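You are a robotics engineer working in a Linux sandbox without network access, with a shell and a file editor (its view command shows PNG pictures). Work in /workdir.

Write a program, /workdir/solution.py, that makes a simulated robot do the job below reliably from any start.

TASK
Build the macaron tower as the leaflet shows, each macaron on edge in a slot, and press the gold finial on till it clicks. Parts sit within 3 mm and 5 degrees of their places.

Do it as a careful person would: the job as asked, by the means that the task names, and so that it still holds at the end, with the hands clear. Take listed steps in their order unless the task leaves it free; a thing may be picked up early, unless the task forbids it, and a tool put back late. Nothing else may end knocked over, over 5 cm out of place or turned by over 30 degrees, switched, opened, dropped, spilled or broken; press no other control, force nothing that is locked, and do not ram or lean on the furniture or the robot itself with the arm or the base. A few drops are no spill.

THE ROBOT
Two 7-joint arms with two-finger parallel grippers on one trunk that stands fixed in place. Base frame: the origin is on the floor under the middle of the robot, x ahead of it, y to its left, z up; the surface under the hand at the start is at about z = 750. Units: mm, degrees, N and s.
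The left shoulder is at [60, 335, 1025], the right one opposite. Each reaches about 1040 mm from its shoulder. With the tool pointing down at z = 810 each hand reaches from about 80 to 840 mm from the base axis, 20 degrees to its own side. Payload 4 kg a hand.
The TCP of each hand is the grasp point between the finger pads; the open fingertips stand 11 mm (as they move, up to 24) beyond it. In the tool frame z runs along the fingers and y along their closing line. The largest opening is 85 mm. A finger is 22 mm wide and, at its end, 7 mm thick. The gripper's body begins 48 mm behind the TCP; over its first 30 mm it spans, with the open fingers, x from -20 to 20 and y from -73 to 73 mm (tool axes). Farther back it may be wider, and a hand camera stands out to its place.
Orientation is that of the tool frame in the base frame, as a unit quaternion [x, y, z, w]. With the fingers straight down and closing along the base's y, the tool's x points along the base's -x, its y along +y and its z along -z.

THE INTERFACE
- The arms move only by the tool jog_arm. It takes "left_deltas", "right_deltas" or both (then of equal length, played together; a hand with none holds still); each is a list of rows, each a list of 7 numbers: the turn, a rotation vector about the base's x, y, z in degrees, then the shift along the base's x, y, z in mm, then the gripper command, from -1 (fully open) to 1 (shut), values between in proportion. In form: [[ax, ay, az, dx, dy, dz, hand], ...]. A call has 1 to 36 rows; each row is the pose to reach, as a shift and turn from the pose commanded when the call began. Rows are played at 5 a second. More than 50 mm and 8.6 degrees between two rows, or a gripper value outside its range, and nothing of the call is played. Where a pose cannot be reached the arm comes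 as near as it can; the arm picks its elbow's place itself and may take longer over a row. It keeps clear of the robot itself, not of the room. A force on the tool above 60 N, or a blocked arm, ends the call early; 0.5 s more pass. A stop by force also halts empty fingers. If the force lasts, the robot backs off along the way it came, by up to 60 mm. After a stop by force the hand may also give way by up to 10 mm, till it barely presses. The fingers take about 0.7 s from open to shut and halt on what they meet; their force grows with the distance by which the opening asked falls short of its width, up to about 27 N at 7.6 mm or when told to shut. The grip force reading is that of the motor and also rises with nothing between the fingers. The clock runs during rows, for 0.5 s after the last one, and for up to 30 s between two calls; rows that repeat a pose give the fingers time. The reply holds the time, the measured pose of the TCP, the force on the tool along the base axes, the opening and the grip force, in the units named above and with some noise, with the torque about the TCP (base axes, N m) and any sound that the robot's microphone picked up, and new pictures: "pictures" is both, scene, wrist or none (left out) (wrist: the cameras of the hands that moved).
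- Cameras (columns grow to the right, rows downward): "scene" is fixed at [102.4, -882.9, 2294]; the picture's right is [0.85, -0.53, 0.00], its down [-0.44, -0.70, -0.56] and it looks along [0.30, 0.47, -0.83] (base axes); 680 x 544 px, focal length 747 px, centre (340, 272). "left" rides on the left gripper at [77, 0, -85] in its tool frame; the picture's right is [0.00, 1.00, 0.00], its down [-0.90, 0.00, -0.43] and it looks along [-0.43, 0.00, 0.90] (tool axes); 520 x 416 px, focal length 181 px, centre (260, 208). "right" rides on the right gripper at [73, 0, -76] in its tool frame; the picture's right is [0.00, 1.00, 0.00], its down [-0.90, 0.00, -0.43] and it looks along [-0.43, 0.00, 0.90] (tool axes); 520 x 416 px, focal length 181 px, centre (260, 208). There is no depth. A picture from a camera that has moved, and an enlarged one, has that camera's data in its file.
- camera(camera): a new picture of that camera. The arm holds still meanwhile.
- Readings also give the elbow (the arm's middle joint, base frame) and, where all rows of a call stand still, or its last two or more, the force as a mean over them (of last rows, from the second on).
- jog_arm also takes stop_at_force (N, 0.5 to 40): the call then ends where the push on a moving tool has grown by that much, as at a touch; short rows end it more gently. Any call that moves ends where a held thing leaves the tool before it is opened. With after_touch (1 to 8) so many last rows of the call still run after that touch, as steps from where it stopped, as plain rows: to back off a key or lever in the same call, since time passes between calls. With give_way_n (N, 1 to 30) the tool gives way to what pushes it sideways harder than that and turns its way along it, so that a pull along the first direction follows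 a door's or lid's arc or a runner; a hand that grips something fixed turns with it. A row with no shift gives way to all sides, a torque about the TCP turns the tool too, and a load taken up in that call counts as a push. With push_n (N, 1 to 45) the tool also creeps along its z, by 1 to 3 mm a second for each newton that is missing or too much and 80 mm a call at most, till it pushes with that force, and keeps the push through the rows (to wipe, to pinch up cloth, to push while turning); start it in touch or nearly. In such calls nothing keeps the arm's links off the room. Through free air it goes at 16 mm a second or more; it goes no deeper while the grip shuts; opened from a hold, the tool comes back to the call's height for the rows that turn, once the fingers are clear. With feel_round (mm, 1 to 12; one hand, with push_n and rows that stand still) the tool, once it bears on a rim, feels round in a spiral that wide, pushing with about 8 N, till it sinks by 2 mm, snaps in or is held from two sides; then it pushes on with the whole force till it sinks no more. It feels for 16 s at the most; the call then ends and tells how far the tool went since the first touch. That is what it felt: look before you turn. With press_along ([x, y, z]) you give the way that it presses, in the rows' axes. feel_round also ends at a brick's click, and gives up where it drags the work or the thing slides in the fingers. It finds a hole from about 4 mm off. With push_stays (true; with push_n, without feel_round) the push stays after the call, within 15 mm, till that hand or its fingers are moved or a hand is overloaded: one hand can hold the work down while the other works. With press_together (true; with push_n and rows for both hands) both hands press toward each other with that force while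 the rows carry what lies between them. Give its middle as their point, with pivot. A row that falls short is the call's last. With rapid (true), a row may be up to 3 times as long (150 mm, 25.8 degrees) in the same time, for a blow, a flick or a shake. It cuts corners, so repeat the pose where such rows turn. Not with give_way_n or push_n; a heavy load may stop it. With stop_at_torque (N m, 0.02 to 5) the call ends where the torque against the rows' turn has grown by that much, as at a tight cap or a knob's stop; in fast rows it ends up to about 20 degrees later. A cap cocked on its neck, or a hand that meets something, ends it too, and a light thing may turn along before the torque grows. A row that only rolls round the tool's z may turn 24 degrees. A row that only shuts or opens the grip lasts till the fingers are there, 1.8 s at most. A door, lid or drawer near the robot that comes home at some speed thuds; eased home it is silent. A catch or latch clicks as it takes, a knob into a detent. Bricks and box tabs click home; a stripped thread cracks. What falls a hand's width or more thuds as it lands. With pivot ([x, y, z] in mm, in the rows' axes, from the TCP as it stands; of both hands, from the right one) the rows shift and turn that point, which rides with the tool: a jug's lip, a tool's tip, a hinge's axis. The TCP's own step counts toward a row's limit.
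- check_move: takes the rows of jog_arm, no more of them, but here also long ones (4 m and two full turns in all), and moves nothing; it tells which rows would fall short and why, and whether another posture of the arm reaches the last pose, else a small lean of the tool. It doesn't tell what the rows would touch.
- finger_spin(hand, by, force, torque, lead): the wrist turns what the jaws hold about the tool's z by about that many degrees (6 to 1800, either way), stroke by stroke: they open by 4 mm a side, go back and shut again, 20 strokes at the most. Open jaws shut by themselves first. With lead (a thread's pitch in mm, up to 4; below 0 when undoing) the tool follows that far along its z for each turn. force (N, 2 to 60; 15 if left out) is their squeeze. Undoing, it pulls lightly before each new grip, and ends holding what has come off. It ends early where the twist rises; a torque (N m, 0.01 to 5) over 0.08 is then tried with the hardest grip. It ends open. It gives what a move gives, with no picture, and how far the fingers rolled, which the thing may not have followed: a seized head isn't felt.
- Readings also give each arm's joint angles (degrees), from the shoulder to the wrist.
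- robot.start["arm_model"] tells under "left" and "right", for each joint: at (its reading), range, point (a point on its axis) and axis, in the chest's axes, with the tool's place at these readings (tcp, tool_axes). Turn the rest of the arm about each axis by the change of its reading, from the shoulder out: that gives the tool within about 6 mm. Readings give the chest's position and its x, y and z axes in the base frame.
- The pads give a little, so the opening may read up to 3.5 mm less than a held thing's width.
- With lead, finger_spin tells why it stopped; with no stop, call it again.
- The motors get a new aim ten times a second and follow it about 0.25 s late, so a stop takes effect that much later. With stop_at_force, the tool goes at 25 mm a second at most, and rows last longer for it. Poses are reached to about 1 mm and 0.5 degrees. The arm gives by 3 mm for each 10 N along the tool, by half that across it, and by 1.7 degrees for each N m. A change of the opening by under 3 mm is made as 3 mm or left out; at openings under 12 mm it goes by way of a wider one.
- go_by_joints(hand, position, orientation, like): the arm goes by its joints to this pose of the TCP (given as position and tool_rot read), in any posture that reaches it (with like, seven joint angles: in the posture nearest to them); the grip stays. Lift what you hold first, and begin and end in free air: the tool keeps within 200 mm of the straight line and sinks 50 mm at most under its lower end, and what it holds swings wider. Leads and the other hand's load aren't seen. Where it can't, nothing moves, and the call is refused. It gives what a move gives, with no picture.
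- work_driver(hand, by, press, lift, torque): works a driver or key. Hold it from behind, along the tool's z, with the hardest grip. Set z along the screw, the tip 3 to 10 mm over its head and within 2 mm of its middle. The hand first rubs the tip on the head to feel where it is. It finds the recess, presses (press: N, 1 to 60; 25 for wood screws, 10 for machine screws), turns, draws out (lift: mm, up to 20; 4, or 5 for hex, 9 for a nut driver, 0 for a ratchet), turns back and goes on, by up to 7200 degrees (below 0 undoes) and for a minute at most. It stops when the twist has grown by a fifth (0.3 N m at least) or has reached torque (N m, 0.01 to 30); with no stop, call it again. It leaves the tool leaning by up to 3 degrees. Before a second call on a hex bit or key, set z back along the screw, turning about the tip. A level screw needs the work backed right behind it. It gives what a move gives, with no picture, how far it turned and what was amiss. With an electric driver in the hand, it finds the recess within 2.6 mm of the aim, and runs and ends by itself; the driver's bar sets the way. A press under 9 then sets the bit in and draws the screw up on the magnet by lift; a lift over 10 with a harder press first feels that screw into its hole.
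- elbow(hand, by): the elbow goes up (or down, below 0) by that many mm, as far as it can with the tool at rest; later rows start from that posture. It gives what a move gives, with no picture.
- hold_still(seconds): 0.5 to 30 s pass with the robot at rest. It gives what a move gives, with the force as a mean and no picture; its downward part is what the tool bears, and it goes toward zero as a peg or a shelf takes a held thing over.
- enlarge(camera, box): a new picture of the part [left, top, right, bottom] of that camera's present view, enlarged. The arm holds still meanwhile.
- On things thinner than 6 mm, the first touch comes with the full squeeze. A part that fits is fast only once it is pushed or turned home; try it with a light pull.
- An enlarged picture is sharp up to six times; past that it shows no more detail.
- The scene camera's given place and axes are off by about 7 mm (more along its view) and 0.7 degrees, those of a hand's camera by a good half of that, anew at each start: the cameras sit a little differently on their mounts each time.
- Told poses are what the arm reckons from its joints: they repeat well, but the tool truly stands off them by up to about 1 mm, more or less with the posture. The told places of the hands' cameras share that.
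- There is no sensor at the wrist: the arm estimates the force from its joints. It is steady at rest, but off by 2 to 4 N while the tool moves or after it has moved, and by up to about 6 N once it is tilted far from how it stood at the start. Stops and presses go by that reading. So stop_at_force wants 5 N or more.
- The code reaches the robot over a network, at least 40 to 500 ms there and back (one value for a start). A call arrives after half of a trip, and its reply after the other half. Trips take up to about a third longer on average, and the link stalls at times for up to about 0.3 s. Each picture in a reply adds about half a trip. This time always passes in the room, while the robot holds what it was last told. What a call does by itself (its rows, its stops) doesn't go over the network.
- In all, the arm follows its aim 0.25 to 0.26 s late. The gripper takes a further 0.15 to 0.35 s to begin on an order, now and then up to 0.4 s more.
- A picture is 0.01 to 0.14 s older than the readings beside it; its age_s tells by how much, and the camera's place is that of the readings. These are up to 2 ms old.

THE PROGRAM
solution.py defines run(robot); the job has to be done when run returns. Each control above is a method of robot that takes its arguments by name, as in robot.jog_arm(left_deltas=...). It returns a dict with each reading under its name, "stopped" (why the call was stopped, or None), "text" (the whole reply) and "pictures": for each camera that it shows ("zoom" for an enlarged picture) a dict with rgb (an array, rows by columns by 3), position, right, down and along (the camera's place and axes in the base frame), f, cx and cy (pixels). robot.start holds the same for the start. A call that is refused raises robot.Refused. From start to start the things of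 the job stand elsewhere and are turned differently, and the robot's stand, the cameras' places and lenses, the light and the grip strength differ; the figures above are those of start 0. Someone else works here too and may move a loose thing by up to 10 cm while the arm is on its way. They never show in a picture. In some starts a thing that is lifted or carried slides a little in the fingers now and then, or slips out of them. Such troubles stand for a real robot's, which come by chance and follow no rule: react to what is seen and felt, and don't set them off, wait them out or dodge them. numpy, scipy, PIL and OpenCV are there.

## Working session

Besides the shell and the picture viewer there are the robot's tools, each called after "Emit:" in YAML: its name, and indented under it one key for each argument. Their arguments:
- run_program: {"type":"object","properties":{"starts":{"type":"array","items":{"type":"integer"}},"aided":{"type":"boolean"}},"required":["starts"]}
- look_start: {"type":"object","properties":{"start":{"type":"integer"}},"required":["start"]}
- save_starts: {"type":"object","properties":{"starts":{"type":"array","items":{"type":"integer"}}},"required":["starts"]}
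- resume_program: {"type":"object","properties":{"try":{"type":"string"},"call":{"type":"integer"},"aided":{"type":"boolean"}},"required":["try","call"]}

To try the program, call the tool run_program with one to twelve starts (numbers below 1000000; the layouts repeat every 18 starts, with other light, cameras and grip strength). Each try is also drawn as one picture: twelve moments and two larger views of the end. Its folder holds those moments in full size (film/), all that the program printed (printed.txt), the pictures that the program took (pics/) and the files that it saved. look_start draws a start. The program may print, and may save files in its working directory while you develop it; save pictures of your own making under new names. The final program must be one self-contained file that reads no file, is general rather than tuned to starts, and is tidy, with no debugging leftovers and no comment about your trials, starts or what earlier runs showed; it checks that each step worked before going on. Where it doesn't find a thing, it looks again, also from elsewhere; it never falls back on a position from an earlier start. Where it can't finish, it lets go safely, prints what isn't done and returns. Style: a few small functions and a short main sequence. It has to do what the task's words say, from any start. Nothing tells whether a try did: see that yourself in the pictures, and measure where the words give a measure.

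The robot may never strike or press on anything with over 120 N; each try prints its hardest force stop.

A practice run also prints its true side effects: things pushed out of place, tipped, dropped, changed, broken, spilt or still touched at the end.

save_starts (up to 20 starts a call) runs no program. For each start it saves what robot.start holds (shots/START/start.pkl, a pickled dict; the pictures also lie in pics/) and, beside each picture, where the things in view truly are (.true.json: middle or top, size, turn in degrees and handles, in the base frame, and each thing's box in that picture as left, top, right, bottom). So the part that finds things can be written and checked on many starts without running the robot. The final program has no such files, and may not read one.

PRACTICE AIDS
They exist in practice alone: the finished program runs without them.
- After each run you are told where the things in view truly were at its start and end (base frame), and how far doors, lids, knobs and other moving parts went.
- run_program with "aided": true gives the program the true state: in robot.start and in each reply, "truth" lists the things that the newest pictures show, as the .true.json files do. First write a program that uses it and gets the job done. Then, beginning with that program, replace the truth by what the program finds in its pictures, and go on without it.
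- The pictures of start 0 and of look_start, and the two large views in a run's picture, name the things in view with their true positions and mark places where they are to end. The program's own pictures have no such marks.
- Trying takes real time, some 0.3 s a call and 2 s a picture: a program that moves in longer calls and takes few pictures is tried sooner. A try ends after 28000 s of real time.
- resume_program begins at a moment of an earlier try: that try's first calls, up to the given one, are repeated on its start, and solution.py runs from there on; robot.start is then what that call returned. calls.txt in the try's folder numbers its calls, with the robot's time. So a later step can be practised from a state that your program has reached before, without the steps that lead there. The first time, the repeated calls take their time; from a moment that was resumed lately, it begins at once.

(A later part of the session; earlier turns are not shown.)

View /workdir/tmp/ends.png

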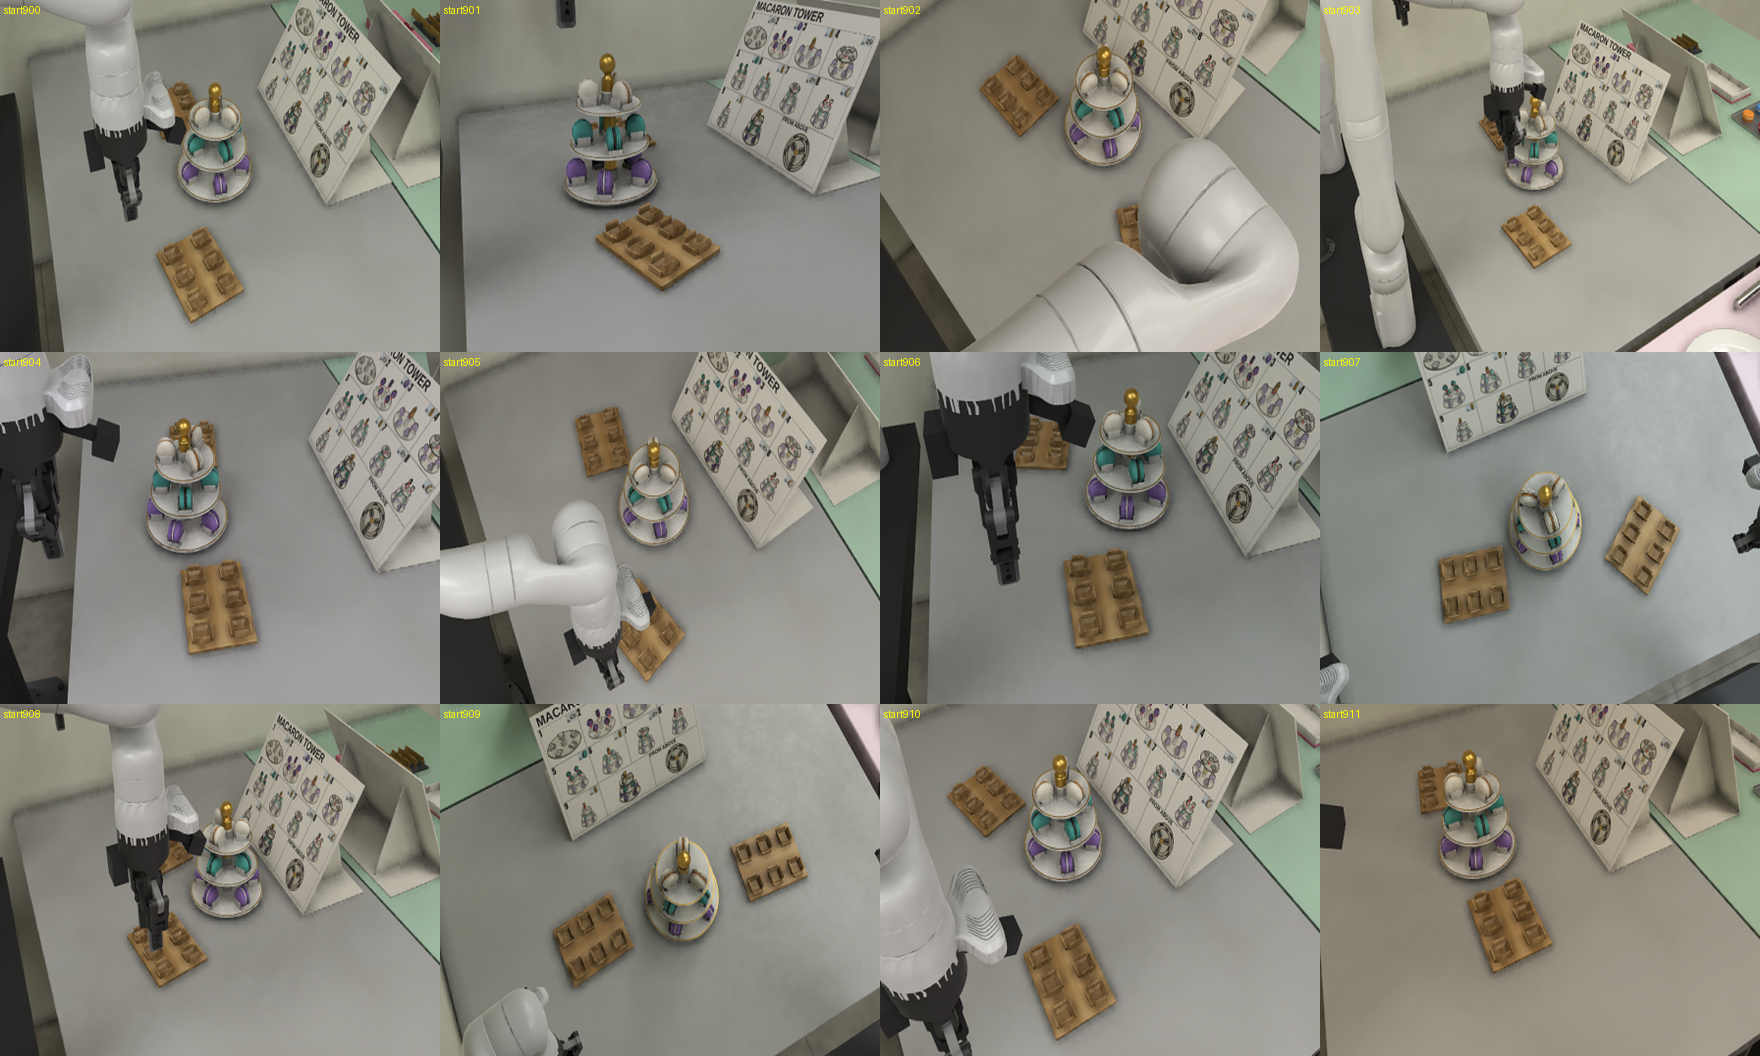

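Emit:
run_program:
  starts: [912,913,914,915,916,917,918,919,920,921,922,923]

```text
start 912: the program ran to its end; ended at 1007 s after 864 calls; force stops 0; side effects: none; picture: runs/073_start912/film.png
truly, at the start (base frame, mm): tower base middle [662.0, -8.0, 773.0], turned 102.0 degrees; tower column middle [707.0, 394.0, 776.0], turned -32.0 degrees; large tier middle [858.0, 271.0, 768.0], turned -84.0 degrees; tower column middle [599.0, -386.0, 776.0], turned 95.0 degrees; small tier middle [853.0, -297.0, 768.0], turned -86.0 degrees; purple macaron middle [627.0, 272.0, 780.0], turned 2.0 degrees; purple macaron middle [612.0, -234.0, 780.0], turned -1.0 degrees; purple macaron middle [706.0, 160.0, 780.0], turned 2.0 degrees; purple macaron middle [687.0, -177.0, 780.0], turned -1.0 degrees; purple macaron middle [632.0, 156.0, 780.0], turned 2.0 degrees; teal macaron middle [686.0, -235.0, 780.0], turned -1.0 degrees; teal macaron middle [630.0, 214.0, 780.0], turned 2.0 degrees; teal macaron middle [701.0, 275.0, 780.0], turned 2.0 degrees; teal macaron middle [612.0, -292.0, 780.0], turned -1.0 degrees; white macaron middle [613.0, -176.0, 780.0], turned -1.0 degrees; white macaron middle [703.0, 218.0, 780.0], turned 2.0 degrees
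truly, at the end (base frame, mm): tower base middle [662.0, -8.0, 773.0], turned 102.0 degrees; large tier middle [662.0, -9.0, 842.0], turned -113.0 degrees; small tier middle [663.0, -9.0, 906.0], turned -112.0 degrees; purple macaron middle [599.0, 19.0, 784.0], turned -24.0 degrees; purple macaron middle [616.0, -61.0, 784.0], turned 48.0 degrees; purple macaron middle [668.0, 61.0, 784.0], turned -95.0 degrees; purple macaron middle [729.0, 8.0, 784.0], turned 12.0 degrees; purple macaron middle [697.0, -68.0, 784.0], turned -58.0 degrees; teal macaron middle [683.0, 40.0, 848.0], turned 67.0 degrees; teal macaron middle [613.0, 12.0, 848.0], turned -23.0 degrees; teal macaron middle [711.0, -30.0, 848.0], turned -23.0 degrees; teal macaron middle [642.0, -57.0, 848.0], turned 67.0 degrees; white macaron middle [669.0, -47.0, 912.0], turned 98.0 degrees; white macaron middle [627.0, 5.0, 912.0], turned -22.0 degrees; white macaron middle [694.0, 15.0, 912.0], turned 38.0 degrees; tower finial middle [663.0, -9.0, 941.0], turned 98.0 degrees
The tower is built.

start 913: the program ran to its end; ended at 1135 s after 877 calls; force stops 0; side effects: none; picture: runs/073_start913/film.png
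truly, at the start (base frame, mm): tower base middle [723.0, 44.0, 773.0], turned -94.0 degrees; tower column middle [742.0, 446.0, 776.0], turned -145.0 degrees; large tier middle [769.0, 264.0, 768.0], turned -73.0 degrees; tower column middle [456.0, -285.0, 776.0], turned -122.0 degrees; small tier middle [800.0, -151.0, 768.0], turned 173.0 degrees; purple macaron middle [498.0, 237.0, 780.0], turned -5.0 degrees; purple macaron middle [604.0, -193.0, 780.0], turned 3.0 degrees; purple macaron middle [562.0, 115.0, 780.0], turned -5.0 degrees; purple macaron middle [675.0, -132.0, 780.0], turned 3.0 degrees; purple macaron middle [489.0, 121.0, 780.0], turned -5.0 degrees; teal macaron middle [678.0, -190.0, 780.0], turned 3.0 degrees; teal macaron middle [494.0, 179.0, 780.0], turned -5.0 degrees; teal macaron middle [572.0, 230.0, 780.0], turned -5.0 degrees; teal macaron middle [607.0, -251.0, 780.0], turned 3.0 degrees; white macaron middle [601.0, -136.0, 780.0], turned 3.0 degrees; white macaron middle [567.0, 173.0, 780.0], turned -5.0 degrees
truly, at the end (base frame, mm): tower base middle [723.0, 44.0, 773.0], turned -94.0 degrees; large tier middle [723.0, 44.0, 842.0], turned -93.0 degrees; tower column middle [723.0, 44.0, 874.0], turned 165.0 degrees; small tier middle [724.0, 45.0, 906.0], turned 147.0 degrees; purple macaron middle [776.0, 0.0, 784.0], turned -40.0 degrees; purple macaron middle [783.0, 82.0, 784.0], turned 31.0 degrees; purple macaron middle [655.0, 49.0, 784.0], turned -4.0 degrees; purple macaron middle [696.0, -22.0, 784.0], turned 68.0 degrees; purple macaron middle [707.0, 111.0, 784.0], turned -76.0 degrees; teal macaron middle [667.0, 47.0, 848.0], turned -3.0 degrees; teal macaron middle [776.0, 41.0, 848.0], turned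 -4.0 degrees; teal macaron middle [726.0, 98.0, 848.0], turned -94.0 degrees; teal macaron middle [719.0, -10.0, 848.0], turned 87.0 degrees; white macaron middle [682.0, 47.0, 912.0], turned -3.0 degrees; white macaron middle [741.0, 9.0, 912.0], turned -64.0 degrees; white macaron middle [746.0, 79.0, 912.0], turned 57.0 degrees
The tower is built.

start 914: the program ran to its end; ended at 1004 s after 894 calls; force stops 0; side effects: none; picture: runs/073_start914/film.png
truly, at the start (base frame, mm): tower base middle [689.0, 98.0, 773.0], turned -92.0 degrees; tower column middle [466.0, 397.0, 776.0], turned -176.0 degrees; large tier middle [795.0, 369.0, 768.0], turned -93.0 degrees; tower column middle [809.0, -108.0, 776.0], turned 68.0 degrees; small tier middle [859.0, -227.0, 768.0], turned 166.0 degrees; purple macaron middle [550.0, 361.0, 780.0], turned 0.0 degrees; purple macaron middle [545.0, -119.0, 780.0], turned -33.0 degrees; purple macaron middle [623.0, 244.0, 780.0], turned 0.0 degrees; purple macaron middle [639.0, -111.0, 780.0], turned -33.0 degrees; purple macaron middle [549.0, 245.0, 780.0], turned 0.0 degrees; teal macaron middle [607.0, -159.0, 780.0], turned -33.0 degrees; teal macaron middle [549.0, 303.0, 780.0], turned 0.0 degrees; teal macaron middle [624.0, 360.0, 780.0], turned 0.0 degrees; teal macaron middle [513.0, -167.0, 780.0], turned -33.0 degrees; white macaron middle [577.0, -70.0, 780.0], turned -33.0 degrees; white macaron middle [623.0, 302.0, 780.0], turned 0.0 degrees
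truly, at the end (base frame, mm): tower base middle [689.0, 98.0, 773.0], turned -92.0 degrees; large tier middle [689.0, 99.0, 842.0], turned -92.0 degrees; small tier middle [690.0, 98.0, 906.0], turned 146.0 degrees; purple macaron middle [668.0, 164.0, 784.0], turned -73.0 degrees; purple macaron middle [745.0, 137.0, 784.0], turned 35.0 degrees; purple macaron middle [619.0, 100.0, 784.0], turned -2.0 degrees; teal macaron middle [690.0, 154.0, 848.0], turned 88.0 degrees; teal macaron middle [634.0, 101.0, 848.0], turned -2.0 degrees; white macaron middle [706.0, 63.0, 912.0], turned -63.0 degrees; white macaron middle [651.0, 101.0, 912.0], turned -4.0 degrees; white macaron middle [712.0, 131.0, 912.0], turned 56.0 degrees; tower finial middle [690.0, 98.0, 941.0], turned 144.0 degrees; macaron rack middle [586.0, 302.0, 763.0], turned -90.0 degrees; macaron rack middle [576.0, -139.0, 763.0], turned -123.0 degrees
The tower is built.

start 915: the program ran to its end; ended at 1105 s after 928 calls; force stops 0; side effects: none; picture: runs/073_start915/film.png
truly, at the start (base frame, mm): tower base middle [604.0, -4.0, 773.0], turned -89.0 degrees; tower column middle [627.0, 381.0, 776.0], turned 87.0 degrees; large tier middle [779.0, 303.0, 768.0], turned -4.0 degrees; tower column middle [679.0, -404.0, 776.0], turned 68.0 degrees; small tier middle [823.0, -389.0, 768.0], turned -87.0 degrees; purple macaron middle [518.0, 301.0, 780.0], turned -11.0 degrees; purple macaron middle [495.0, -233.0, 780.0], turned -4.0 degrees; purple macaron middle [569.0, 173.0, 780.0], turned -11.0 degrees; purple macaron middle [573.0, -181.0, 780.0], turned -4.0 degrees; purple macaron middle [497.0, 187.0, 780.0], turned -11.0 degrees; teal macaron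 middle [569.0, -239.0, 780.0], turned -4.0 degrees; teal macaron middle [507.0, 244.0, 780.0], turned -11.0 degrees; teal macaron middle [591.0, 287.0, 780.0], turned -11.0 degrees; teal macaron middle [491.0, -291.0, 780.0], turned -4.0 degrees; white macaron middle [499.0, -175.0, 780.0], turned -4.0 degrees; white macaron middle [580.0, 230.0, 780.0], turned -11.0 degrees
truly, at the end (base frame, mm): tower base middle [604.0, -4.0, 773.0], turned -89.0 degrees; tower column middle [605.0, -5.0, 874.0], turned 27.0 degrees; large tier middle [604.0, -5.0, 842.0], turned -90.0 degrees; small tier middle [605.0, -6.0, 906.0], turned -88.0 degrees; purple macaron middle [533.0, -5.0, 784.0], turned -1.0 degrees; purple macaron middle [583.0, -72.0, 784.0], turned 72.0 degrees; purple macaron middle [662.0, -45.0, 784.0], turned -36.0 degrees; teal macaron middle [604.0, -57.0, 848.0], turned 89.0 degrees; teal macaron middle [551.0, -5.0, 848.0], turned 0.0 degrees; teal macaron middle [657.0, -5.0, 848.0], turned 0.0 degrees; white macaron middle [623.0, 29.0, 912.0], turned 62.0 degrees; white macaron middle [627.0, -40.0, 912.0], turned -58.0 degrees; white macaron middle [566.0, -7.0, 912.0], turned 3.0 degrees; tower finial middle [605.0, -6.0, 941.0], turned -127.0 degrees; macaron rack middle [532.0, -236.0, 763.0], turned -94.0 degrees; macaron rack middle [544.0, 237.0, 763.0], turned -101.0 degrees
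Trying again: the fingers missed the large tier.
The tower is built.

start 916: the program ran to its end; ended at 995 s after 916 calls; force stops 0; side effects: none; picture: runs/073_start916/film.png
truly, at the start (base frame, mm): tower base middle [634.0, 98.0, 773.0], turned -179.0 degrees; tower column middle [549.0, 517.0, 776.0], turned -121.0 degrees; large tier middle [796.0, 486.0, 768.0], turned 113.0 degrees; tower column middle [554.0, -343.0, 776.0], turned -42.0 degrees; small tier middle [787.0, -286.0, 768.0], turned -176.0 degrees; purple macaron middle [504.0, 390.0, 780.0], turned 2.0 degrees; purple macaron middle [577.0, -154.0, 780.0], turned -12.0 degrees; purple macaron middle [583.0, 277.0, 780.0], turned 2.0 degrees; purple macaron middle [661.0, -113.0, 780.0], turned -12.0 degrees; purple macaron middle [509.0, 274.0, 780.0], turned 2.0 degrees; teal macaron middle [649.0, -169.0, 780.0], turned -12.0 degrees; teal macaron middle [507.0, 332.0, 780.0], turned 2.0 degrees; teal macaron middle [578.0, 393.0, 780.0], turned 2.0 degrees; teal macaron middle [565.0, -211.0, 780.0], turned -12.0 degrees; white macaron middle [588.0, -98.0, 780.0], turned -12.0 degrees; white macaron middle [581.0, 335.0, 780.0], turned 2.0 degrees
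truly, at the end (base frame, mm): tower base middle [634.0, 98.0, 773.0], turned -179.0 degrees; large tier middle [635.0, 98.0, 842.0], turned 163.0 degrees; small tier middle [636.0, 99.0, 906.0], turned -107.0 degrees; purple macaron middle [634.0, 169.0, 784.0], turned -90.0 degrees; purple macaron middle [569.0, 119.0, 784.0], turned -18.0 degrees; purple macaron middle [702.0, 121.0, 784.0], turned 19.0 degrees; purple macaron middle [594.0, 42.0, 784.0], turned 55.0 degrees; teal macaron middle [650.0, 150.0, 848.0], turned 72.0 degrees; teal macaron middle [583.0, 115.0, 848.0], turned -16.0 degrees; white macaron middle [598.0, 111.0, 912.0], turned -17.0 degrees; white macaron middle [645.0, 59.0, 912.0], turned -77.0 degrees; white macaron middle [664.0, 126.0, 912.0], turned 43.0 degrees; tower finial middle [636.0, 99.0, 941.0], turned 92.0 degrees; macaron rack middle [544.0, 333.0, 763.0], turned -88.0 degrees
Trying again: the fingers missed the large tier.
The tower is built.

start 917: the program ran to its end; ended at 1281 s after 850 calls; force stops 0; side effects: none; picture: runs/073_start917/film.png
truly, at the start (base frame, mm): tower base middle [620.0, -69.0, 773.0], turned -97.0 degrees; tower column middle [611.0, 333.0, 776.0], turned -94.0 degrees; large tier middle [747.0, 226.0, 768.0], turned -92.0 degrees; tower column middle [515.0, -443.0, 776.0], turned 3.0 degrees; small tier middle [777.0, -396.0, 768.0], turned -124.0 degrees; purple macaron middle [470.0, 195.0, 780.0], turned 28.0 degrees; purple macaron middle [487.0, -299.0, 780.0], turned -1.0 degrees; purple macaron middle [590.0, 127.0, 780.0], turned 28.0 degrees; purple macaron middle [561.0, -242.0, 780.0], turned -1.0 degrees; purple macaron middle [524.0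, 93.0, 780.0], turned 28.0 degrees; teal macaron middle [561.0, -300.0, 780.0], turned -1.0 degrees; teal macaron middle [497.0, 144.0, 780.0], turned 28.0 degrees; teal macaron middle [535.0, 230.0, 780.0], turned 28.0 degrees; teal macaron middle [486.0, -357.0, 780.0], turned -1.0 degrees; white macaron middle [487.0, -241.0, 780.0], turned -1.0 degrees; white macaron middle [562.0, 179.0, 780.0], turned 28.0 degrees
truly, at the end (base frame, mm): tower base middle [620.0, -69.0, 773.0], turned -97.0 degrees; large tier middle [620.0, -69.0, 842.0], turned -96.0 degrees; small tier middle [621.0, -69.0, 906.0], turned -96.0 degrees; purple macaron middle [606.0, -2.0, 784.0], turned -79.0 degrees; purple macaron middle [672.0, -117.0, 784.0], turned -43.0 degrees; purple macaron middle [550.0, -61.0, 784.0], turned -6.0 degrees; purple macaron middle [682.0, -34.0, 784.0], turned 29.0 degrees; purple macaron middle [591.0, -132.0, 784.0], turned 65.0 degrees; teal macaron middle [616.0, -122.0, 848.0], turned 84.0 degrees; teal macaron middle [626.0, -14.0, 848.0], turned -96.0 degrees; teal macaron middle [568.0, -64.0, 848.0], turned -5.0 degrees; teal macaron middle [675.0, -75.0, 848.0], turned -6.0 degrees; white macaron middle [582.0, -65.0, 912.0], turned -6.0 degrees; white macaron middle [637.0, -104.0, 912.0], turned -66.0 degrees; white macaron middle [645.0, -37.0, 912.0], turned 54.0 degrees; tower finial middle [621.0, -69.0, 941.0], turned 77.0 degrees
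The tower is built.

start 918: the program ran to its end; ended at 1032 s after 837 calls; force stops 0; side effects: none; picture: runs/073_start918/film.png
truly, at the start (base frame, mm): tower base middle [640.0, -13.0, 773.0], turned -80.0 degrees; tower column middle [435.0, 233.0, 776.0], turned -134.0 degrees; large tier middle [768.0, 252.0, 768.0], turned -90.0 degrees; tower column middle [521.0, -397.0, 776.0], turned -154.0 degrees; small tier middle [753.0, -338.0, 768.0], turned -76.0 degrees; purple macaron middle [559.0, 274.0, 780.0], turned 3.0 degrees; purple macaron middle [483.0, -258.0, 780.0], turned 11.0 degrees; purple macaron middle [639.0, 162.0, 780.0], turned 3.0 degrees; purple macaron middle [545.0, -187.0, 780.0], turned 11.0 degrees; purple macaron middle [565.0, 158.0, 780.0], turned 3.0 degrees; teal macaron middle [556.0, -244.0, 780.0], turned 11.0 degrees; teal macaron middle [562.0, 216.0, 780.0], turned 3.0 degrees; teal macaron middle [633.0, 278.0, 780.0], turned 3.0 degrees; teal macaron middle [494.0, -315.0, 780.0], turned 11.0 degrees; white macaron middle [473.0, -201.0, 780.0], turned 11.0 degrees; white macaron middle [636.0, 220.0, 780.0], turned 3.0 degrees
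truly, at the end (base frame, mm): tower base middle [640.0, -13.0, 773.0], turned -80.0 degrees; tower column middle [668.0, 0.0, 876.0], turned -46.0 degrees; large tier middle [653.0, -7.0, 845.0], turned -88.0 degrees; small tier middle [684.0, 7.0, 903.0], turned -81.0 degrees; purple macaron middle [607.0, 49.0, 784.0], turned -62.0 degrees; purple macaron middle [701.0, -43.0, 784.0], turned -26.0 degrees; purple macaron middle [629.0, -83.0, 784.0], turned 81.0 degrees; purple macaron middle [570.0, -25.0, 784.0], turned 11.0 degrees; teal macaron middle [707.0, -6.0, 832.0], turned 2.0 degrees; teal macaron middle [628.0, -10.0, 872.0], turned 120.0 degrees; teal macaron middle [653.0, 47.0, 844.0], turned -88.0 degrees; teal macaron middle [660.0, -58.0, 858.0], turned 91.0 degrees; white macaron middle [699.0, 44.0, 891.0], turned 63.0 degrees; white macaron middle [710.0, -25.0, 903.0], turned -55.0 degrees; white macaron middle [653.0, 7.0, 927.0], turned 3.0 degrees; tower finial middle [449.0, -130.0, 765.0], turned -62.0 degrees
Trying again: the finial is not where it was.
Trying again: the tower is not where it was.
Trying again: the tower is not where it was.
Trying again: the tower is not where it was.
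Trying again: the tower is not where it was.
Trying again: the tower is not where it was.
Trying again: the tower is not where it was.
Stopped: the tower is not where it was. Not done: set the finial, press the finial home.

start 919: the program ran to its end; ended at 1036 s after 898 calls; force stops 0; side effects: none; picture: runs/073_start919/film.png
truly, at the start (base frame, mm): tower base middle [510.0, -61.0, 773.0], turned -98.0 degrees; tower column middle [471.0, 127.0, 776.0], turned -66.0 degrees; large tier middle [834.0, 288.0, 768.0], turned 123.0 degrees; tower column middle [409.0, -442.0, 776.0], turned 105.0 degrees; small tier middle [745.0, -240.0, 768.0], turned 100.0 degrees; purple macaron middle [551.0, 210.0, 780.0], turned 9.0 degrees; purple macaron middle [481.0, -307.0, 780.0], turned 20.0 degrees; purple macaron middle [641.0, 107.0, 780.0], turned 9.0 degrees; purple macaron middle [531.0, -227.0, 780.0], turned 20.0 degrees; purple macaron middle [568.0, 95.0, 780.0], turned 9.0 degrees; teal macaron middle [550.0, -281.0, 780.0], turned 20.0 degrees; teal macaron middle [560.0, 153.0, 780.0], turned 9.0 degrees; teal macaron middle [624.0, 221.0, 780.0], turned 9.0 degrees; teal macaron middle [501.0, -361.0, 780.0], turned 20.0 degrees; white macaron middle [461.0, -252.0, 780.0], turned 20.0 degrees; white macaron middle [633.0, 164.0, 780.0], turned 9.0 degrees
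truly, at the end (base frame, mm): tower base middle [510.0, -61.0, 773.0], turned -98.0 degrees; large tier middle [510.0, -60.0, 842.0], turned -9.0 degrees; small tier middle [510.0, -61.0, 906.0], turned 142.0 degrees; purple macaron middle [479.0, -125.0, 784.0], turned 65.0 degrees; purple macaron middle [559.0, -109.0, 784.0], turned -43.0 degrees; purple macaron middle [440.0, -51.0, 784.0], turned -8.0 degrees; teal macaron middle [564.0, -69.0, 848.0], turned -8.0 degrees; teal macaron middle [455.0, -52.0, 848.0], turned -9.0 degrees; teal macaron middle [502.0, -115.0, 848.0], turned 82.0 degrees; white macaron middle [469.0, -56.0, 912.0], turned -8.0 degrees; white macaron middle [524.0, -99.0, 912.0], turned -68.0 degrees; white macaron middle [534.0, -31.0, 912.0], turned 52.0 degrees; tower finial middle [510.0, -61.0, 941.0], turned -67.0 degrees; macaron rack middle [516.0, -295.0, 763.0], turned -70.0 degrees; macaron rack middle [596.0, 159.0, 763.0], turned -81.0 degrees
Trying again: the column slipped out of the fingers.
The tower is built.

start 920: the program ran to its end; ended at 1304 s after 835 calls; force stops 0; side effects: none; picture: runs/073_start920/film.png
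truly, at the start (base frame, mm): tower base middle [690.0, 49.0, 773.0], turned -176.0 degrees; tower column middle [523.0, 388.0, 776.0], turned 75.0 degrees; large tier middle [833.0, 389.0, 768.0], turned 18.0 degrees; tower column middle [402.0, -264.0, 776.0], turned -7.0 degrees; small tier middle [854.0, -261.0, 768.0], turned 154.0 degrees; purple macaron middle [553.0, 318.0, 780.0], turned 0.0 degrees; purple macaron middle [557.0, -190.0, 780.0], turned -33.0 degrees; purple macaron middle [627.0, 202.0, 780.0], turned 0.0 degrees; purple macaron middle [650.0, -181.0, 780.0], turned -33.0 degrees; purple macaron middle [553.0, 202.0, 780.0], turned 0.0 degrees; teal macaron middle [619.0, -229.0, 780.0], turned -33.0 degrees; teal macaron middle [553.0, 260.0, 780.0], turned 0.0 degrees; teal macaron middle [627.0, 318.0, 780.0], turned 0.0 degrees; teal macaron middle [525.0, -238.0, 780.0], turned -33.0 degrees; white macaron middle [588.0, -141.0, 780.0], turned -33.0 degrees; white macaron middle [627.0, 260.0, 780.0], turned 0.0 degrees
truly, at the end (base frame, mm): tower base middle [690.0, 49.0, 773.0], turned -176.0 degrees; large tier middle [690.0, 48.0, 842.0], turned -14.0 degrees; small tier middle [691.0, 49.0, 906.0], turned 137.0 degrees; purple macaron middle [686.0, 118.0, 784.0], turned -86.0 degrees; purple macaron middle [623.0, 66.0, 784.0], turned -13.0 degrees; teal macaron middle [639.0, 61.0, 848.0], turned -14.0 degrees; teal macaron middle [704.0, 102.0, 848.0], turned 76.0 degrees; white macaron middle [652.0, 58.0, 912.0], turned -13.0 degrees; white macaron middle [702.0, 12.0, 912.0], turned -74.0 degrees; white macaron middle [718.0, 78.0, 912.0], turned 48.0 degrees; tower finial middle [691.0, 49.0, 941.0], turned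 -101.0 degrees; macaron rack middle [590.0, 260.0, 763.0], turned -90.0 degrees; macaron rack middle [588.0, -209.0, 763.0], turned -123.0 degrees
The tower is built.

start 921: the program ran to its end; ended at 1190 s after 854 calls; force stops 0; side effects: none; picture: runs/073_start921/film.png
truly, at the start (base frame, mm): tower base middle [625.0, -61.0, 773.0], turned 93.0 degrees; tower column middle [508.0, 101.0, 776.0], turned 44.0 degrees; large tier middle [876.0, 292.0, 768.0], turned -11.0 degrees; tower column middle [502.0, -448.0, 776.0], turned -142.0 degrees; small tier middle [684.0, -271.0, 768.0], turned 75.0 degrees; purple macaron middle [598.0, 213.0, 780.0], turned -3.0 degrees; purple macaron middle [456.0, -290.0, 780.0], turned 4.0 degrees; purple macaron middle [667.0, 93.0, 780.0], turned -3.0 degrees; purple macaron middle [526.0, -227.0, 780.0], turned 4.0 degrees; purple macaron middle [593.0, 97.0, 780.0], turned -3.0 degrees; teal macaron middle [530.0, -285.0, 780.0], turned 4.0 degrees; teal macaron middle [595.0, 155.0, 780.0], turned -3.0 degrees; teal macaron middle [672.0, 209.0, 780.0], turned -3.0 degrees; teal macaron middle [461.0, -348.0, 780.0], turned 4.0 degrees; white macaron middle [452.0, -232.0, 780.0], turned 4.0 degrees; white macaron middle [669.0, 151.0, 780.0], turned -3.0 degrees
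truly, at the end (base frame, mm): tower base middle [625.0, -61.0, 773.0], turned 93.0 degrees; large tier middle [625.0, -61.0, 842.0], turned -123.0 degrees; small tier middle [626.0, -61.0, 906.0], turned 116.0 degrees; purple macaron middle [566.0, -22.0, 784.0], turned -33.0 degrees; purple macaron middle [693.0, -58.0, 784.0], turned 3.0 degrees; purple macaron middle [570.0, -106.0, 784.0], turned 40.0 degrees; purple macaron middle [649.0, -125.0, 784.0], turned -69.0 degrees; teal macaron middle [596.0, -107.0, 848.0], turned 57.0 degrees; teal macaron middle [670.0, -89.0, 848.0], turned -34.0 degrees; teal macaron middle [582.0, -32.0, 848.0], turned -33.0 degrees; white macaron middle [661.0, -45.0, 912.0], turned 26.0 degrees; white macaron middle [594.0, -39.0, 912.0], turned -34.0 degrees; white macaron middle [623.0, -99.0, 912.0], turned 86.0 degrees; tower finial middle [626.0, -61.0, 941.0], turned -10.0 degrees; macaron rack middle [493.0, -289.0, 763.0], turned -86.0 degrees
The tower is built.

start 922: the program ran to its end; ended at 1100 s after 938 calls; force stops 0; side effects: none; picture: runs/073_start922/film.png
truly, at the start (base frame, mm): tower base middle [574.0, -3.0, 773.0], turned -100.0 degrees; tower column middle [739.0, 282.0, 776.0], turned -176.0 degrees; large tier middle [815.0, 93.0, 768.0], turned -79.0 degrees; tower column middle [676.0, -419.0, 776.0], turned 96.0 degrees; small tier middle [798.0, -327.0, 768.0], turned -75.0 degrees; purple macaron middle [594.0, 298.0, 780.0], turned -7.0 degrees; purple macaron middle [566.0, -221.0, 780.0], turned -2.0 degrees; purple macaron middle [653.0, 174.0, 780.0], turned -7.0 degrees; purple macaron middle [642.0, -165.0, 780.0], turned -2.0 degrees;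 purple macaron middle [580.0, 183.0, 780.0], turned -7.0 degrees; teal macaron middle [640.0, -223.0, 780.0], turned -2.0 degrees; teal macaron middle [587.0, 241.0, 780.0], turned -7.0 degrees; teal macaron middle [668.0, 289.0, 780.0], turned -7.0 degrees; teal macaron middle [564.0, -278.0, 780.0], turned -2.0 degrees; white macaron middle [568.0, -163.0, 780.0], turned -2.0 degrees; white macaron middle [660.0, 231.0, 780.0], turned -7.0 degrees
truly, at the end (base frame, mm): tower base middle [574.0, -3.0, 773.0], turned -100.0 degrees; large tier middle [575.0, -3.0, 842.0], turned -102.0 degrees; small tier middle [575.0, -2.0, 906.0], turned 19.0 degrees; purple macaron middle [566.0, 66.0, 784.0], turned -83.0 degrees; purple macaron middle [541.0, -65.0, 784.0], turned 61.0 degrees; purple macaron middle [504.0, 10.0, 784.0], turned -10.0 degrees; purple macaron middle [622.0, -54.0, 784.0], turned -47.0 degrees; purple macaron middle [639.0, 27.0, 784.0], turned 26.0 degrees; teal macaron middle [586.0, 50.0, 848.0], turned -102.0 degrees; teal macaron middle [523.0, 7.0, 848.0], turned -12.0 degrees; teal macaron middle [564.0, -56.0, 848.0], turned 78.0 degrees; white macaron middle [536.0, 4.0, 912.0], turned -9.0 degrees; white macaron middle [590.0, -41.0, 912.0], turned -71.0 degrees; white macaron middle [602.0, 29.0, 912.0], turned 50.0 degrees; tower finial middle [575.0, -2.0, 941.0], turned 6.0 degrees; macaron rack middle [603.0, -222.0, 763.0], turned -92.0 degrees
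The tower is built.

start 923: the program ran to its end; ended at 1076 s after 882 calls; force stops 0; side effects: none; picture: runs/073_start923/film.png
truly, at the start (base frame, mm): tower base middle [649.0, 0.0, 773.0], turned -86.0 degrees; tower column middle [478.0, 115.0, 776.0], turned 92.0 degrees; large tier middle [807.0, 357.0, 768.0], turned 156.0 degrees; tower column middle [727.0, -179.0, 776.0], turned -166.0 degrees; small tier middle [774.0, -359.0, 768.0], turned 1.0 degrees; purple macaron middle [569.0, 290.0, 780.0], turned -10.0 degrees; purple macaron middle [464.0, -243.0, 780.0], turned 18.0 degrees; purple macaron middle [621.0, 163.0, 780.0], turned -10.0 degrees; purple macaron middle [516.0, -165.0, 780.0], turned 18.0 degrees; purple macaron middle [548.0, 176.0, 780.0], turned -10.0 degrees; teal macaron middle [534.0, -221.0, 780.0], turned 18.0 degrees; teal macaron middle [558.0, 233.0, 780.0], turned -10.0 degrees; teal macaron middle [642.0, 277.0, 780.0], turned -10.0 degrees; teal macaron middle [481.0, -298.0, 780.0], turned 18.0 degrees; white macaron middle [446.0, -188.0, 780.0], turned 18.0 degrees; white macaron middle [631.0, 220.0, 780.0], turned -10.0 degrees
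truly, at the end (base frame, mm): tower base middle [649.0, 0.0, 773.0], turned -86.0 degrees; large tier middle [650.0, 0.0, 842.0], turned 93.0 degrees; small tier middle [650.0, 1.0, 906.0], turned 34.0 degrees; purple macaron middle [580.0, -4.0, 784.0], turned 4.0 degrees; teal macaron middle [597.0, -3.0, 848.0], turned 3.0 degrees; teal macaron middle [653.0, -52.0, 848.0], turned 93.0 degrees; white macaron middle [609.0, -1.0, 912.0], turned 4.0 degrees; white macaron middle [672.0, -31.0, 912.0], turned -56.0 degrees; white macaron middle [667.0, 37.0, 912.0], turned 64.0 degrees; tower finial middle [650.0, 1.0, 941.0], turned -95.0 degrees; macaron rack middle [499.0, -232.0, 763.0], turned -72.0 degrees; macaron rack middle [595.0, 227.0, 763.0], turned -100.0 degrees
Trying again: the column slipped out of the fingers.
The tower is built.
```

View /workdir/runs/073_start918/film.png

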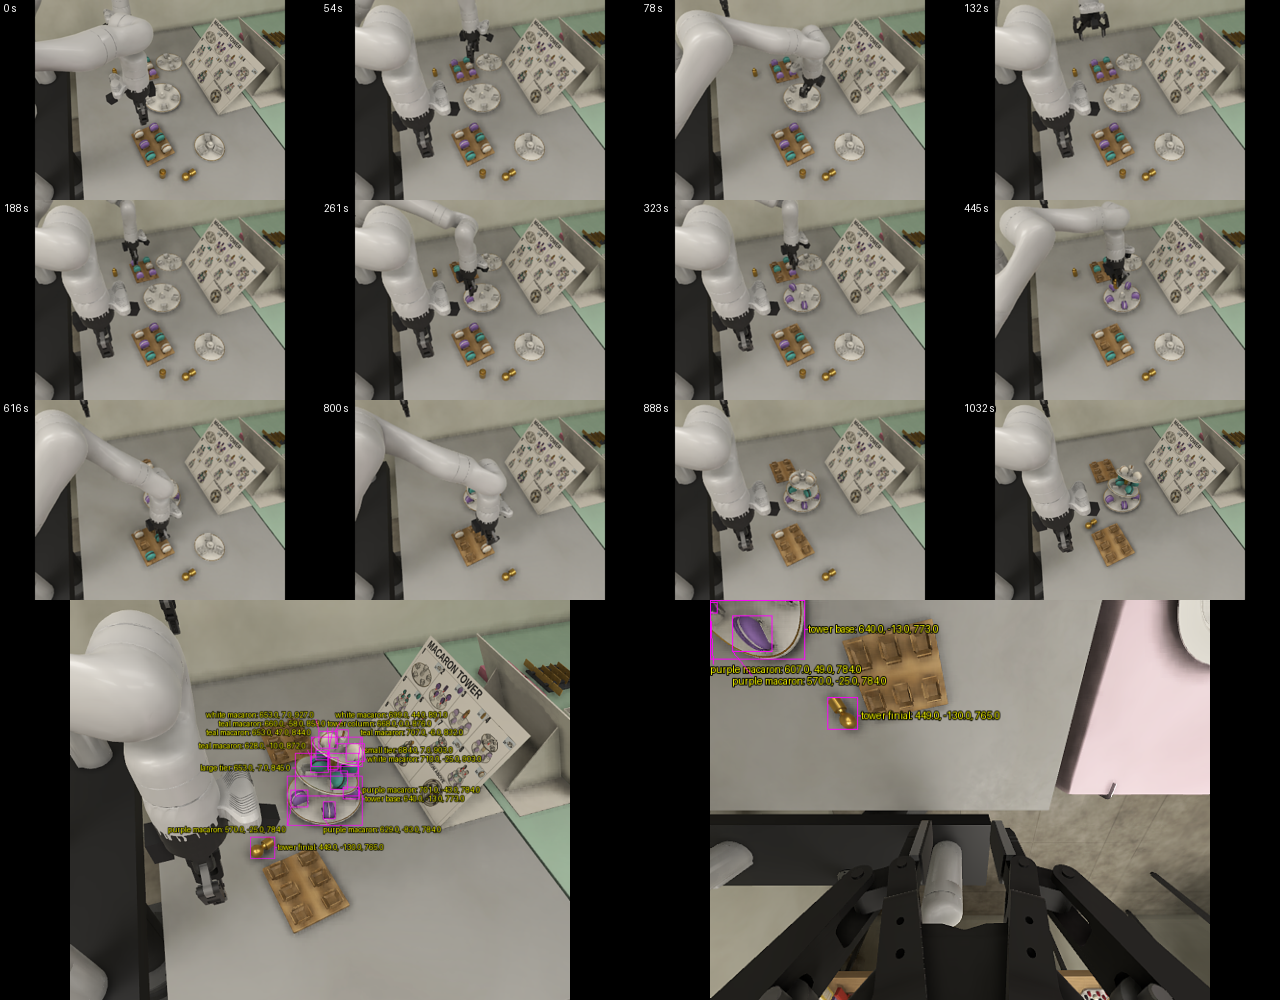

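```bash
cd /workdir && ls runs/073_start918 && ls runs/073_start918/pics | tail -30 && tail -90 runs/073_start918/calls.txt | cut -c1-220
```

```text
calls.txt
film
film.png
pics
printed.txt
solution.py
875_right.json
875_right.png
876_zoom.json
876_zoom.png
877_right.json
877_right.png
878_zoom.json
878_zoom.png
879_zoom.json
879_zoom.png
880_right.json
880_right.png
881_zoom.json
881_zoom.png
882_right.json
882_right.png
883_zoom.json
883_zoom.png
884_zoom.json
884_zoom.png
885_right.json
885_right.png
886_zoom.json
886_zoom.png
887_right.json
887_right.png
888_zoom.json
888_zoom.png
889_zoom.json
889_zoom.png
741 924.9 s enlarge
742 926.4 s jog_arm
743 929.2 s jog_arm
744 930.7 s jog_arm
745 932.4 s jog_arm
746 934.3 s jog_arm
747 934.5 s camera
748 934.9 s enlarge
749 935.2 s camera
750 935.5 s enlarge
751 936.9 s elbow
752 939.7 s go_by_joints
753 942.2 s jog_arm
754 943.7 s jog_arm
755 943.9 s camera
756 944.3 s enlarge
757 945.8 s jog_arm
758 947.6 s jog_arm
759 950.3 s jog_arm
760 952.1 s jog_arm
761 953.8 s jog_arm
762 954.0 s camera
763 954.3 s enlarge
764 959.9 s elbow
765 961.1 s jog_arm
766 963.3 s elbow
767 964.7 s jog_arm
768 965.7 s elbow
769 967.9 s jog_arm
770 969.2 s elbow
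771 971.1 s jog_arm
772 972.4 s elbow
773 974.4 s jog_arm
774 975.4 s elbow
775 976.3 s jog_arm
776 977.3 s elbow
777 978.2 s jog_arm
778 979.2 s elbow
779 980.1 s jog_arm
780 981.9 s jog_arm
781 983.0 s jog_arm
782 984.3 s jog_arm
783 985.4 s jog_arm
784 986.3 s jog_arm
785 986.5 s camera
786 986.8 s enlarge
787 987.8 s jog_arm
788 988.9 s jog_arm
789 990.4 s jog_arm
790 991.5 s jog_arm
791 992.9 s elbow
792 993.8 s jog_arm
793 1006.2 s go_by_joints
794 1008.3 s jog_arm
795 1009.4 s jog_arm
796 1009.6 s camera
797 1010.0 s enlarge
798 1012.4 s jog_arm
799 1015.2 s go_by_joints
800 1015.4 s camera
801 1015.8 s enlarge
802 1016.1 s camera
803 1016.5 s enlarge
804 1016.9 s enlarge
805 1017.5 s camera
806 1017.8 s enlarge
807 1018.2 s camera
808 1018.5 s enlarge
809 1018.8 s enlarge
810 1019.5 s camera
811 1019.8 s enlarge
812 1020.4 s camera
813 1020.7 s enlarge
814 1021.1 s enlarge
815 1021.7 s camera
816 1022.0 s enlarge
817 1022.3 s camera
818 1022.7 s enlarge
819 1023.1 s enlarge
820 1023.7 s camera
821 1024.1 s enlarge
822 1024.5 s camera
823 1024.8 s enlarge
824 1025.2 s enlarge
825 1025.8 s camera
826 1026.1 s enlarge
827 1026.4 s camera
828 1026.8 s enlarge
829 1027.1 s enlarge
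830 1031.4 s go_by_joints
```

```bash
cd /workdir && sed -n '700,742p' runs/073_start918/calls.txt | tr '\n' ';' ; echo; ls runs/073_start918/pics/*.png | tail -45 | xargs -n1 basename | tr '\n' ' '; ls runs/073_start918/film; ls dev; cat dev/build.sh; wc -l src/*
```

```text
700 874.7 s enlarge;701 876.2 s jog_arm;702 878.9 s jog_arm;703 880.4 s jog_arm;704 882.2 s jog_arm;705 884.1 s jog_arm;706 884.3 s camera;707 884.7 s enlarge;708 885.0 s camera;709 885.3 s enlarge;710 888.4 s go_by_joints;711 890.5 s go_by_joints;712 892.6 s jog_arm;713 894.3 s jog_arm;714 894.5 s camera;715 894.8 s enlarge;716 896.2 s jog_arm;717 898.1 s jog_arm;718 900.8 s jog_arm;719 902.3 s jog_arm;720 903.9 s jog_arm;721 905.1 s hold_still;722 906.4 s hold_still;723 907.6 s hold_still;724 908.8 s hold_still;725 910.5 s jog_arm;726 910.7 s camera;727 911.0 s enlarge;728 912.5 s jog_arm;729 914.2 s jog_arm;730 915.9 s jog_arm;731 916.9 s elbow;732 918.6 s jog_arm;733 920.0 s elbow;734 920.2 s camera;735 920.5 s enlarge;736 920.9 s camera;737 921.2 s enlarge;738 923.2 s jog_arm;739 924.4 s jog_arm;740 924.6 s camera;741 924.9 s enlarge;742 926.4 s jog_arm;
788_zoom.png 791_right.png 792_zoom.png 798_right.png 799_zoom.png 800_right.png 802_zoom.png 807_right.png 808_zoom.png 814_right.png 815_zoom.png 845_right.png 846_zoom.png 856_right.png 857_zoom.png 860_right.png 861_zoom.png 862_right.png 863_zoom.png 864_zoom.png 865_right.png 866_zoom.png 867_right.png 868_zoom.png 869_zoom.png 870_right.png 871_zoom.png 872_right.png 873_zoom.png 874_zoom.png 875_right.png 876_zoom.png 877_right.png 878_zoom.png 879_zoom.png 880_right.png 881_zoom.png 882_right.png 883_zoom.png 884_zoom.png 885_right.png 886_zoom.png 887_right.png 888_zoom.png 889_zoom.png 00_0s.png
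01_54s.png
02_78s.png
03_132s.png
04_188s.png
05_261s.png
06_323s.png
07_445s.png
08_616s.png
09_800s.png
10_888s.png
11_1032s.png
acc.py
ba0.py
build.sh
col0.py
cover.py
dbg.py
dr.sh
drop.py
drop2.py
ed.py
ends.py
exp_go.py
exp_go2.py
fin.py
full.py
geo1.py
geo2.py
gold.py
gr.py
grips.py
gshow.py
h.py
hooks.py
inhand.py
lg
lib0.py
lib1.py
low.py
mock.py
mockall.sh
plan_all.py
plan_test.py
q.py
resume.py
rp.py
sheet.py
slides.py
sq.py
state.py
sum.py
survey_only.py
t1.py
t2.py
t3.py
tumb.py
wall.py
x1.py
yaw.py
#!/bin/bash
cd /workdir; cat src/[a-z]_*.py > solution.py
if [ "$1" != final ]; then cat dev/hooks.py $@ >> solution.py; fi
python3 -c "import ast;ast.parse(open('solution.py').read())" && wc -l solution.py
   84 src/a_geometry.py
   93 src/b_parts.py
  222 src/c_seeing.py
  204 src/d_arm.py
  154 src/e_plan.py
  521 src/f_job.py
 1278 total
```

```bash
cd /workdir && cat src/a_geometry.py src/b_*.py
```

```text
"""Builds the macaron tower, guided by the hand cameras. Units: mm, degrees, N. Poses are 4 x 4 matrices."""
from dataclasses import dataclass, replace

import cv2
import numpy as np
from scipy.ndimage import map_coordinates, maximum_filter
from scipy.optimize import linear_sum_assignment
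from scipy.spatial.transform import Rotation

X, Y, Z = np.eye(3)
TABLE = 750.0
AREA = (220, 1010), (-660, 660)  # where on the table to look for parts


class Trouble(Exception):
    """A step did not come off."""


# ---------------------------------------------------------------- geometry

def unit(v):
    return v / (np.linalg.norm(v, axis=-1, keepdims=True) + 1e-9)


def dot(a, b):
    return np.sum(a * b, axis=-1)


def twist(a, b, axis):
    """The angle from a to b about the axis."""
    return np.degrees(np.arctan2(dot(np.cross(a, b), axis), dot(a, b)))


def frame(axes=np.eye(3), origin=np.zeros(3)):
    pose = np.zeros(np.broadcast_shapes(np.shape(axes)[:-2], np.shape(origin)[:-1]) + (4, 4))
    pose[..., :3, :3], pose[..., :3, 3], pose[..., 3, 3] = axes, origin, 1
    return pose


def shift(by):
    return frame(origin=by)


def turn(axis, degrees):
    return frame(Rotation.from_rotvec(np.multiply.outer(degrees, axis), degrees=True).as_matrix())


def nudged(pose, by):
    """The pose shifted by by[:3] and turned about its own origin by by[3:], both along the outer axes."""
    return frame(Rotation.from_rotvec(by[3:], degrees=True).as_matrix() @ pose[:3, :3], pose[:3, 3] + by[:3])


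def offset(start, end):
    """The nudge that takes one pose to the other."""
    return np.r_[end[:3, 3] - start[:3, 3], Rotation.from_matrix(end[:3, :3] @ start[:3, :3].T).as_rotvec(degrees=True)]


def raised(pose, height):
    return shift(max(height - pose[2, 3], 0) * Z) @ pose


def apply(pose, points):
    return points @ pose[:3, :3].T + pose[:3, 3]


def circle(radius, height, count=48):
    angles = np.linspace(0, 2 * np.pi, count, endpoint=False)
    return np.c_[radius * np.cos(angles), radius * np.sin(angles), np.full(count, height)]


def solid(*profile):
    """Points on a convex body of revolution, from its (radius, height) profile."""
    return np.vstack([circle(radius, height) for radius, height in profile])


def box(xs, ys, zs, spacing=np.inf):
    """A grid of points that fills a box; by default its corners."""
    ticks = [np.linspace(a, b, 2 + int(abs(b - a) / spacing)) for a, b in (xs, ys, zs)]
    return np.stack(np.meshgrid(*ticks), -1).reshape(-1, 3)


inverse = np.linalg.inv


# ---------------------------------------------------------------- the parts

HUB, PEG, STOREY = 20, 13, 64  # over a plate's face: its hub, the peg on that, and the next plate
SEAT, THICKNESS = 20, 26  # a macaron's radius and thickness
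PLAY = 2  # how far it can shift to either side in a slot
RACK, WALL = 10, 16  # the height of a rack's floor, and of a slot's side walls
SLOT_WALLS = [((-14, 14), (15, 18.5), (0, WALL)), ((-14, 14), (-15, -18.5), (0, WALL)),
              ((18, 21), (-14, 14), (0, 12)), ((-18, -21), (-14, 14), (0, 12))]


@dataclass(eq=False)
class Kind:
    name: str
    colour: str
    solids: list  # convex pieces about the part's z
    grip: float  # where on that axis the fingers take it
    width: float  # its diameter there
    stances: list  # ways to rest on the table, the handiest first: (tilt of its axis, height of its grip point)
    length: float = 0  # from end to end
    drop: float = 0  # how far it may fall into its place
    slots: tuple = ()  # plates only: what each slot holds, their distance from the middle, and the gold ring's radius
    slot_radius: float = 0
    ring: float = 0


@dataclass(eq=False)
class Part:
    kind: Kind
    pose: np.ndarray

    def bodies(self):
        return [apply(self.pose, body) for body in self.kind.solids]

    def grip_point(self):
        return apply(self.pose, self.kind.grip * Z)


def macaron(colour):
    shell = [(20.4, 3), (20.4, 5.5), (19.8, 8), (17.7, 10.5), (12, 12.7), (5, 13.5)]
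    body = solid(*shell, *[(radius, -height) for radius, height in shell])
    return Kind(f"{colour} macaron", colour, [body], 0, 40.8, [(90, SEAT), (0, THICKNESS / 2)], THICKNESS, drop=4)


def plate(name, foot, slots, slot_radius, ring):
    """A plate's origin is the middle of its face, and its x points at a slot."""
    solids = [solid((ring + 1.5, -4), (ring + 1.5, 0)), solid((15, 0), (15, HUB)), solid((7.5, HUB), (7.5, HUB + PEG))]
    return Kind(name, "ring", solids, HUB + PEG, 15, [(0, foot + HUB + PEG)],
                slots=(None,) * slots, slot_radius=slot_radius, ring=ring)


PURPLE, TEAL, WHITE = MACARONS = [macaron(colour) for colour in ("purple", "teal", "white")]
BASE = plate("base", 14.2, 5, 70, 95.5)
LARGE = plate("large tier", 4.2, 4, 54, 79.5)
SMALL = plate("small tier", 4.2, 3, 40, 64.4)
COLUMN = Kind("column", "gold", [solid((12.4, 0), (12.4, 40)), solid((7.3, 40), (7.3, 51), (5.8, 53))],
              26, 26, [(0, 26), (90, 13), (180, 27)], 53)
BALL = solid(*[(15.5 * np.cos(angle), 42.5 + 15.5 * np.sin(angle)) for angle in np.linspace(-1.5, 1.5, 15)])
FINIAL = Kind("finial", "gold", [solid((12.5, 0), (12.5, 18.5), (11.5, 19.5)), solid((7, 19.5), (6.5, 30)), BALL],
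              42.5, 31, [(0, 42.5), (86, 15.5), (180, 15.5)], 58)
LEAFLET = [BASE] + [PURPLE] * 5 + [COLUMN, LARGE] + [TEAL] * 4 + [COLUMN, SMALL] + [WHITE] * 3 + [FINIAL]


def slot_frames(kind):
    return turn(Z, np.linspace(0, 360, len(kind.slots), endpoint=False)) @ shift(kind.slot_radius * X)


def resting(kind, stance, spot, heading):
    """The pose of a part at rest in this stance, with its grip point over a spot on the table."""
    tilt, height = stance
    return shift(np.r_[spot[:2], TABLE + height]) @ turn(Z, heading) @ turn(Y, tilt) @ shift(-kind.grip * Z)


def look_alikes(kind):
    """The turns after which a part looks the same."""
    spins = turn(Z, np.linspace(0, 360, len(kind.slots) or 72, endpoint=False))
    return np.r_[spins, spins @ turn(X, 180)] if kind in MACARONS else spins


def finger_tip(gap):
    """How far the fingertips stand beyond the TCP."""
    return 24 - 13 * max(0, (gap - 15) / 70) ** 2


def hand_boxes(gap, opened):
    """Boxes in the tool frame that the hand fills between two openings; the first six are the fingers'."""
    tip, near, far = finger_tip(gap), gap / 2, opened / 2
    finger = [(11, far + 7.5, tip - 12, tip), (11.5, far + 14, tip - 38, tip - 12), (20, far + 34, -75, tip - 38)]
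    boxes = [((-x, x), (side * near, side * y), (z0, z1)) for x, y, z0, z1 in finger for side in (1, -1)]
    body, camera = ((-62, 45), (-60, 60), (-130, -62)), ((50, 108), (-25, 25), (-130, -68))
    wrist = (-52, 90), (-55, 55), (-200, -130)
    return boxes + [body, camera, wrist]
```

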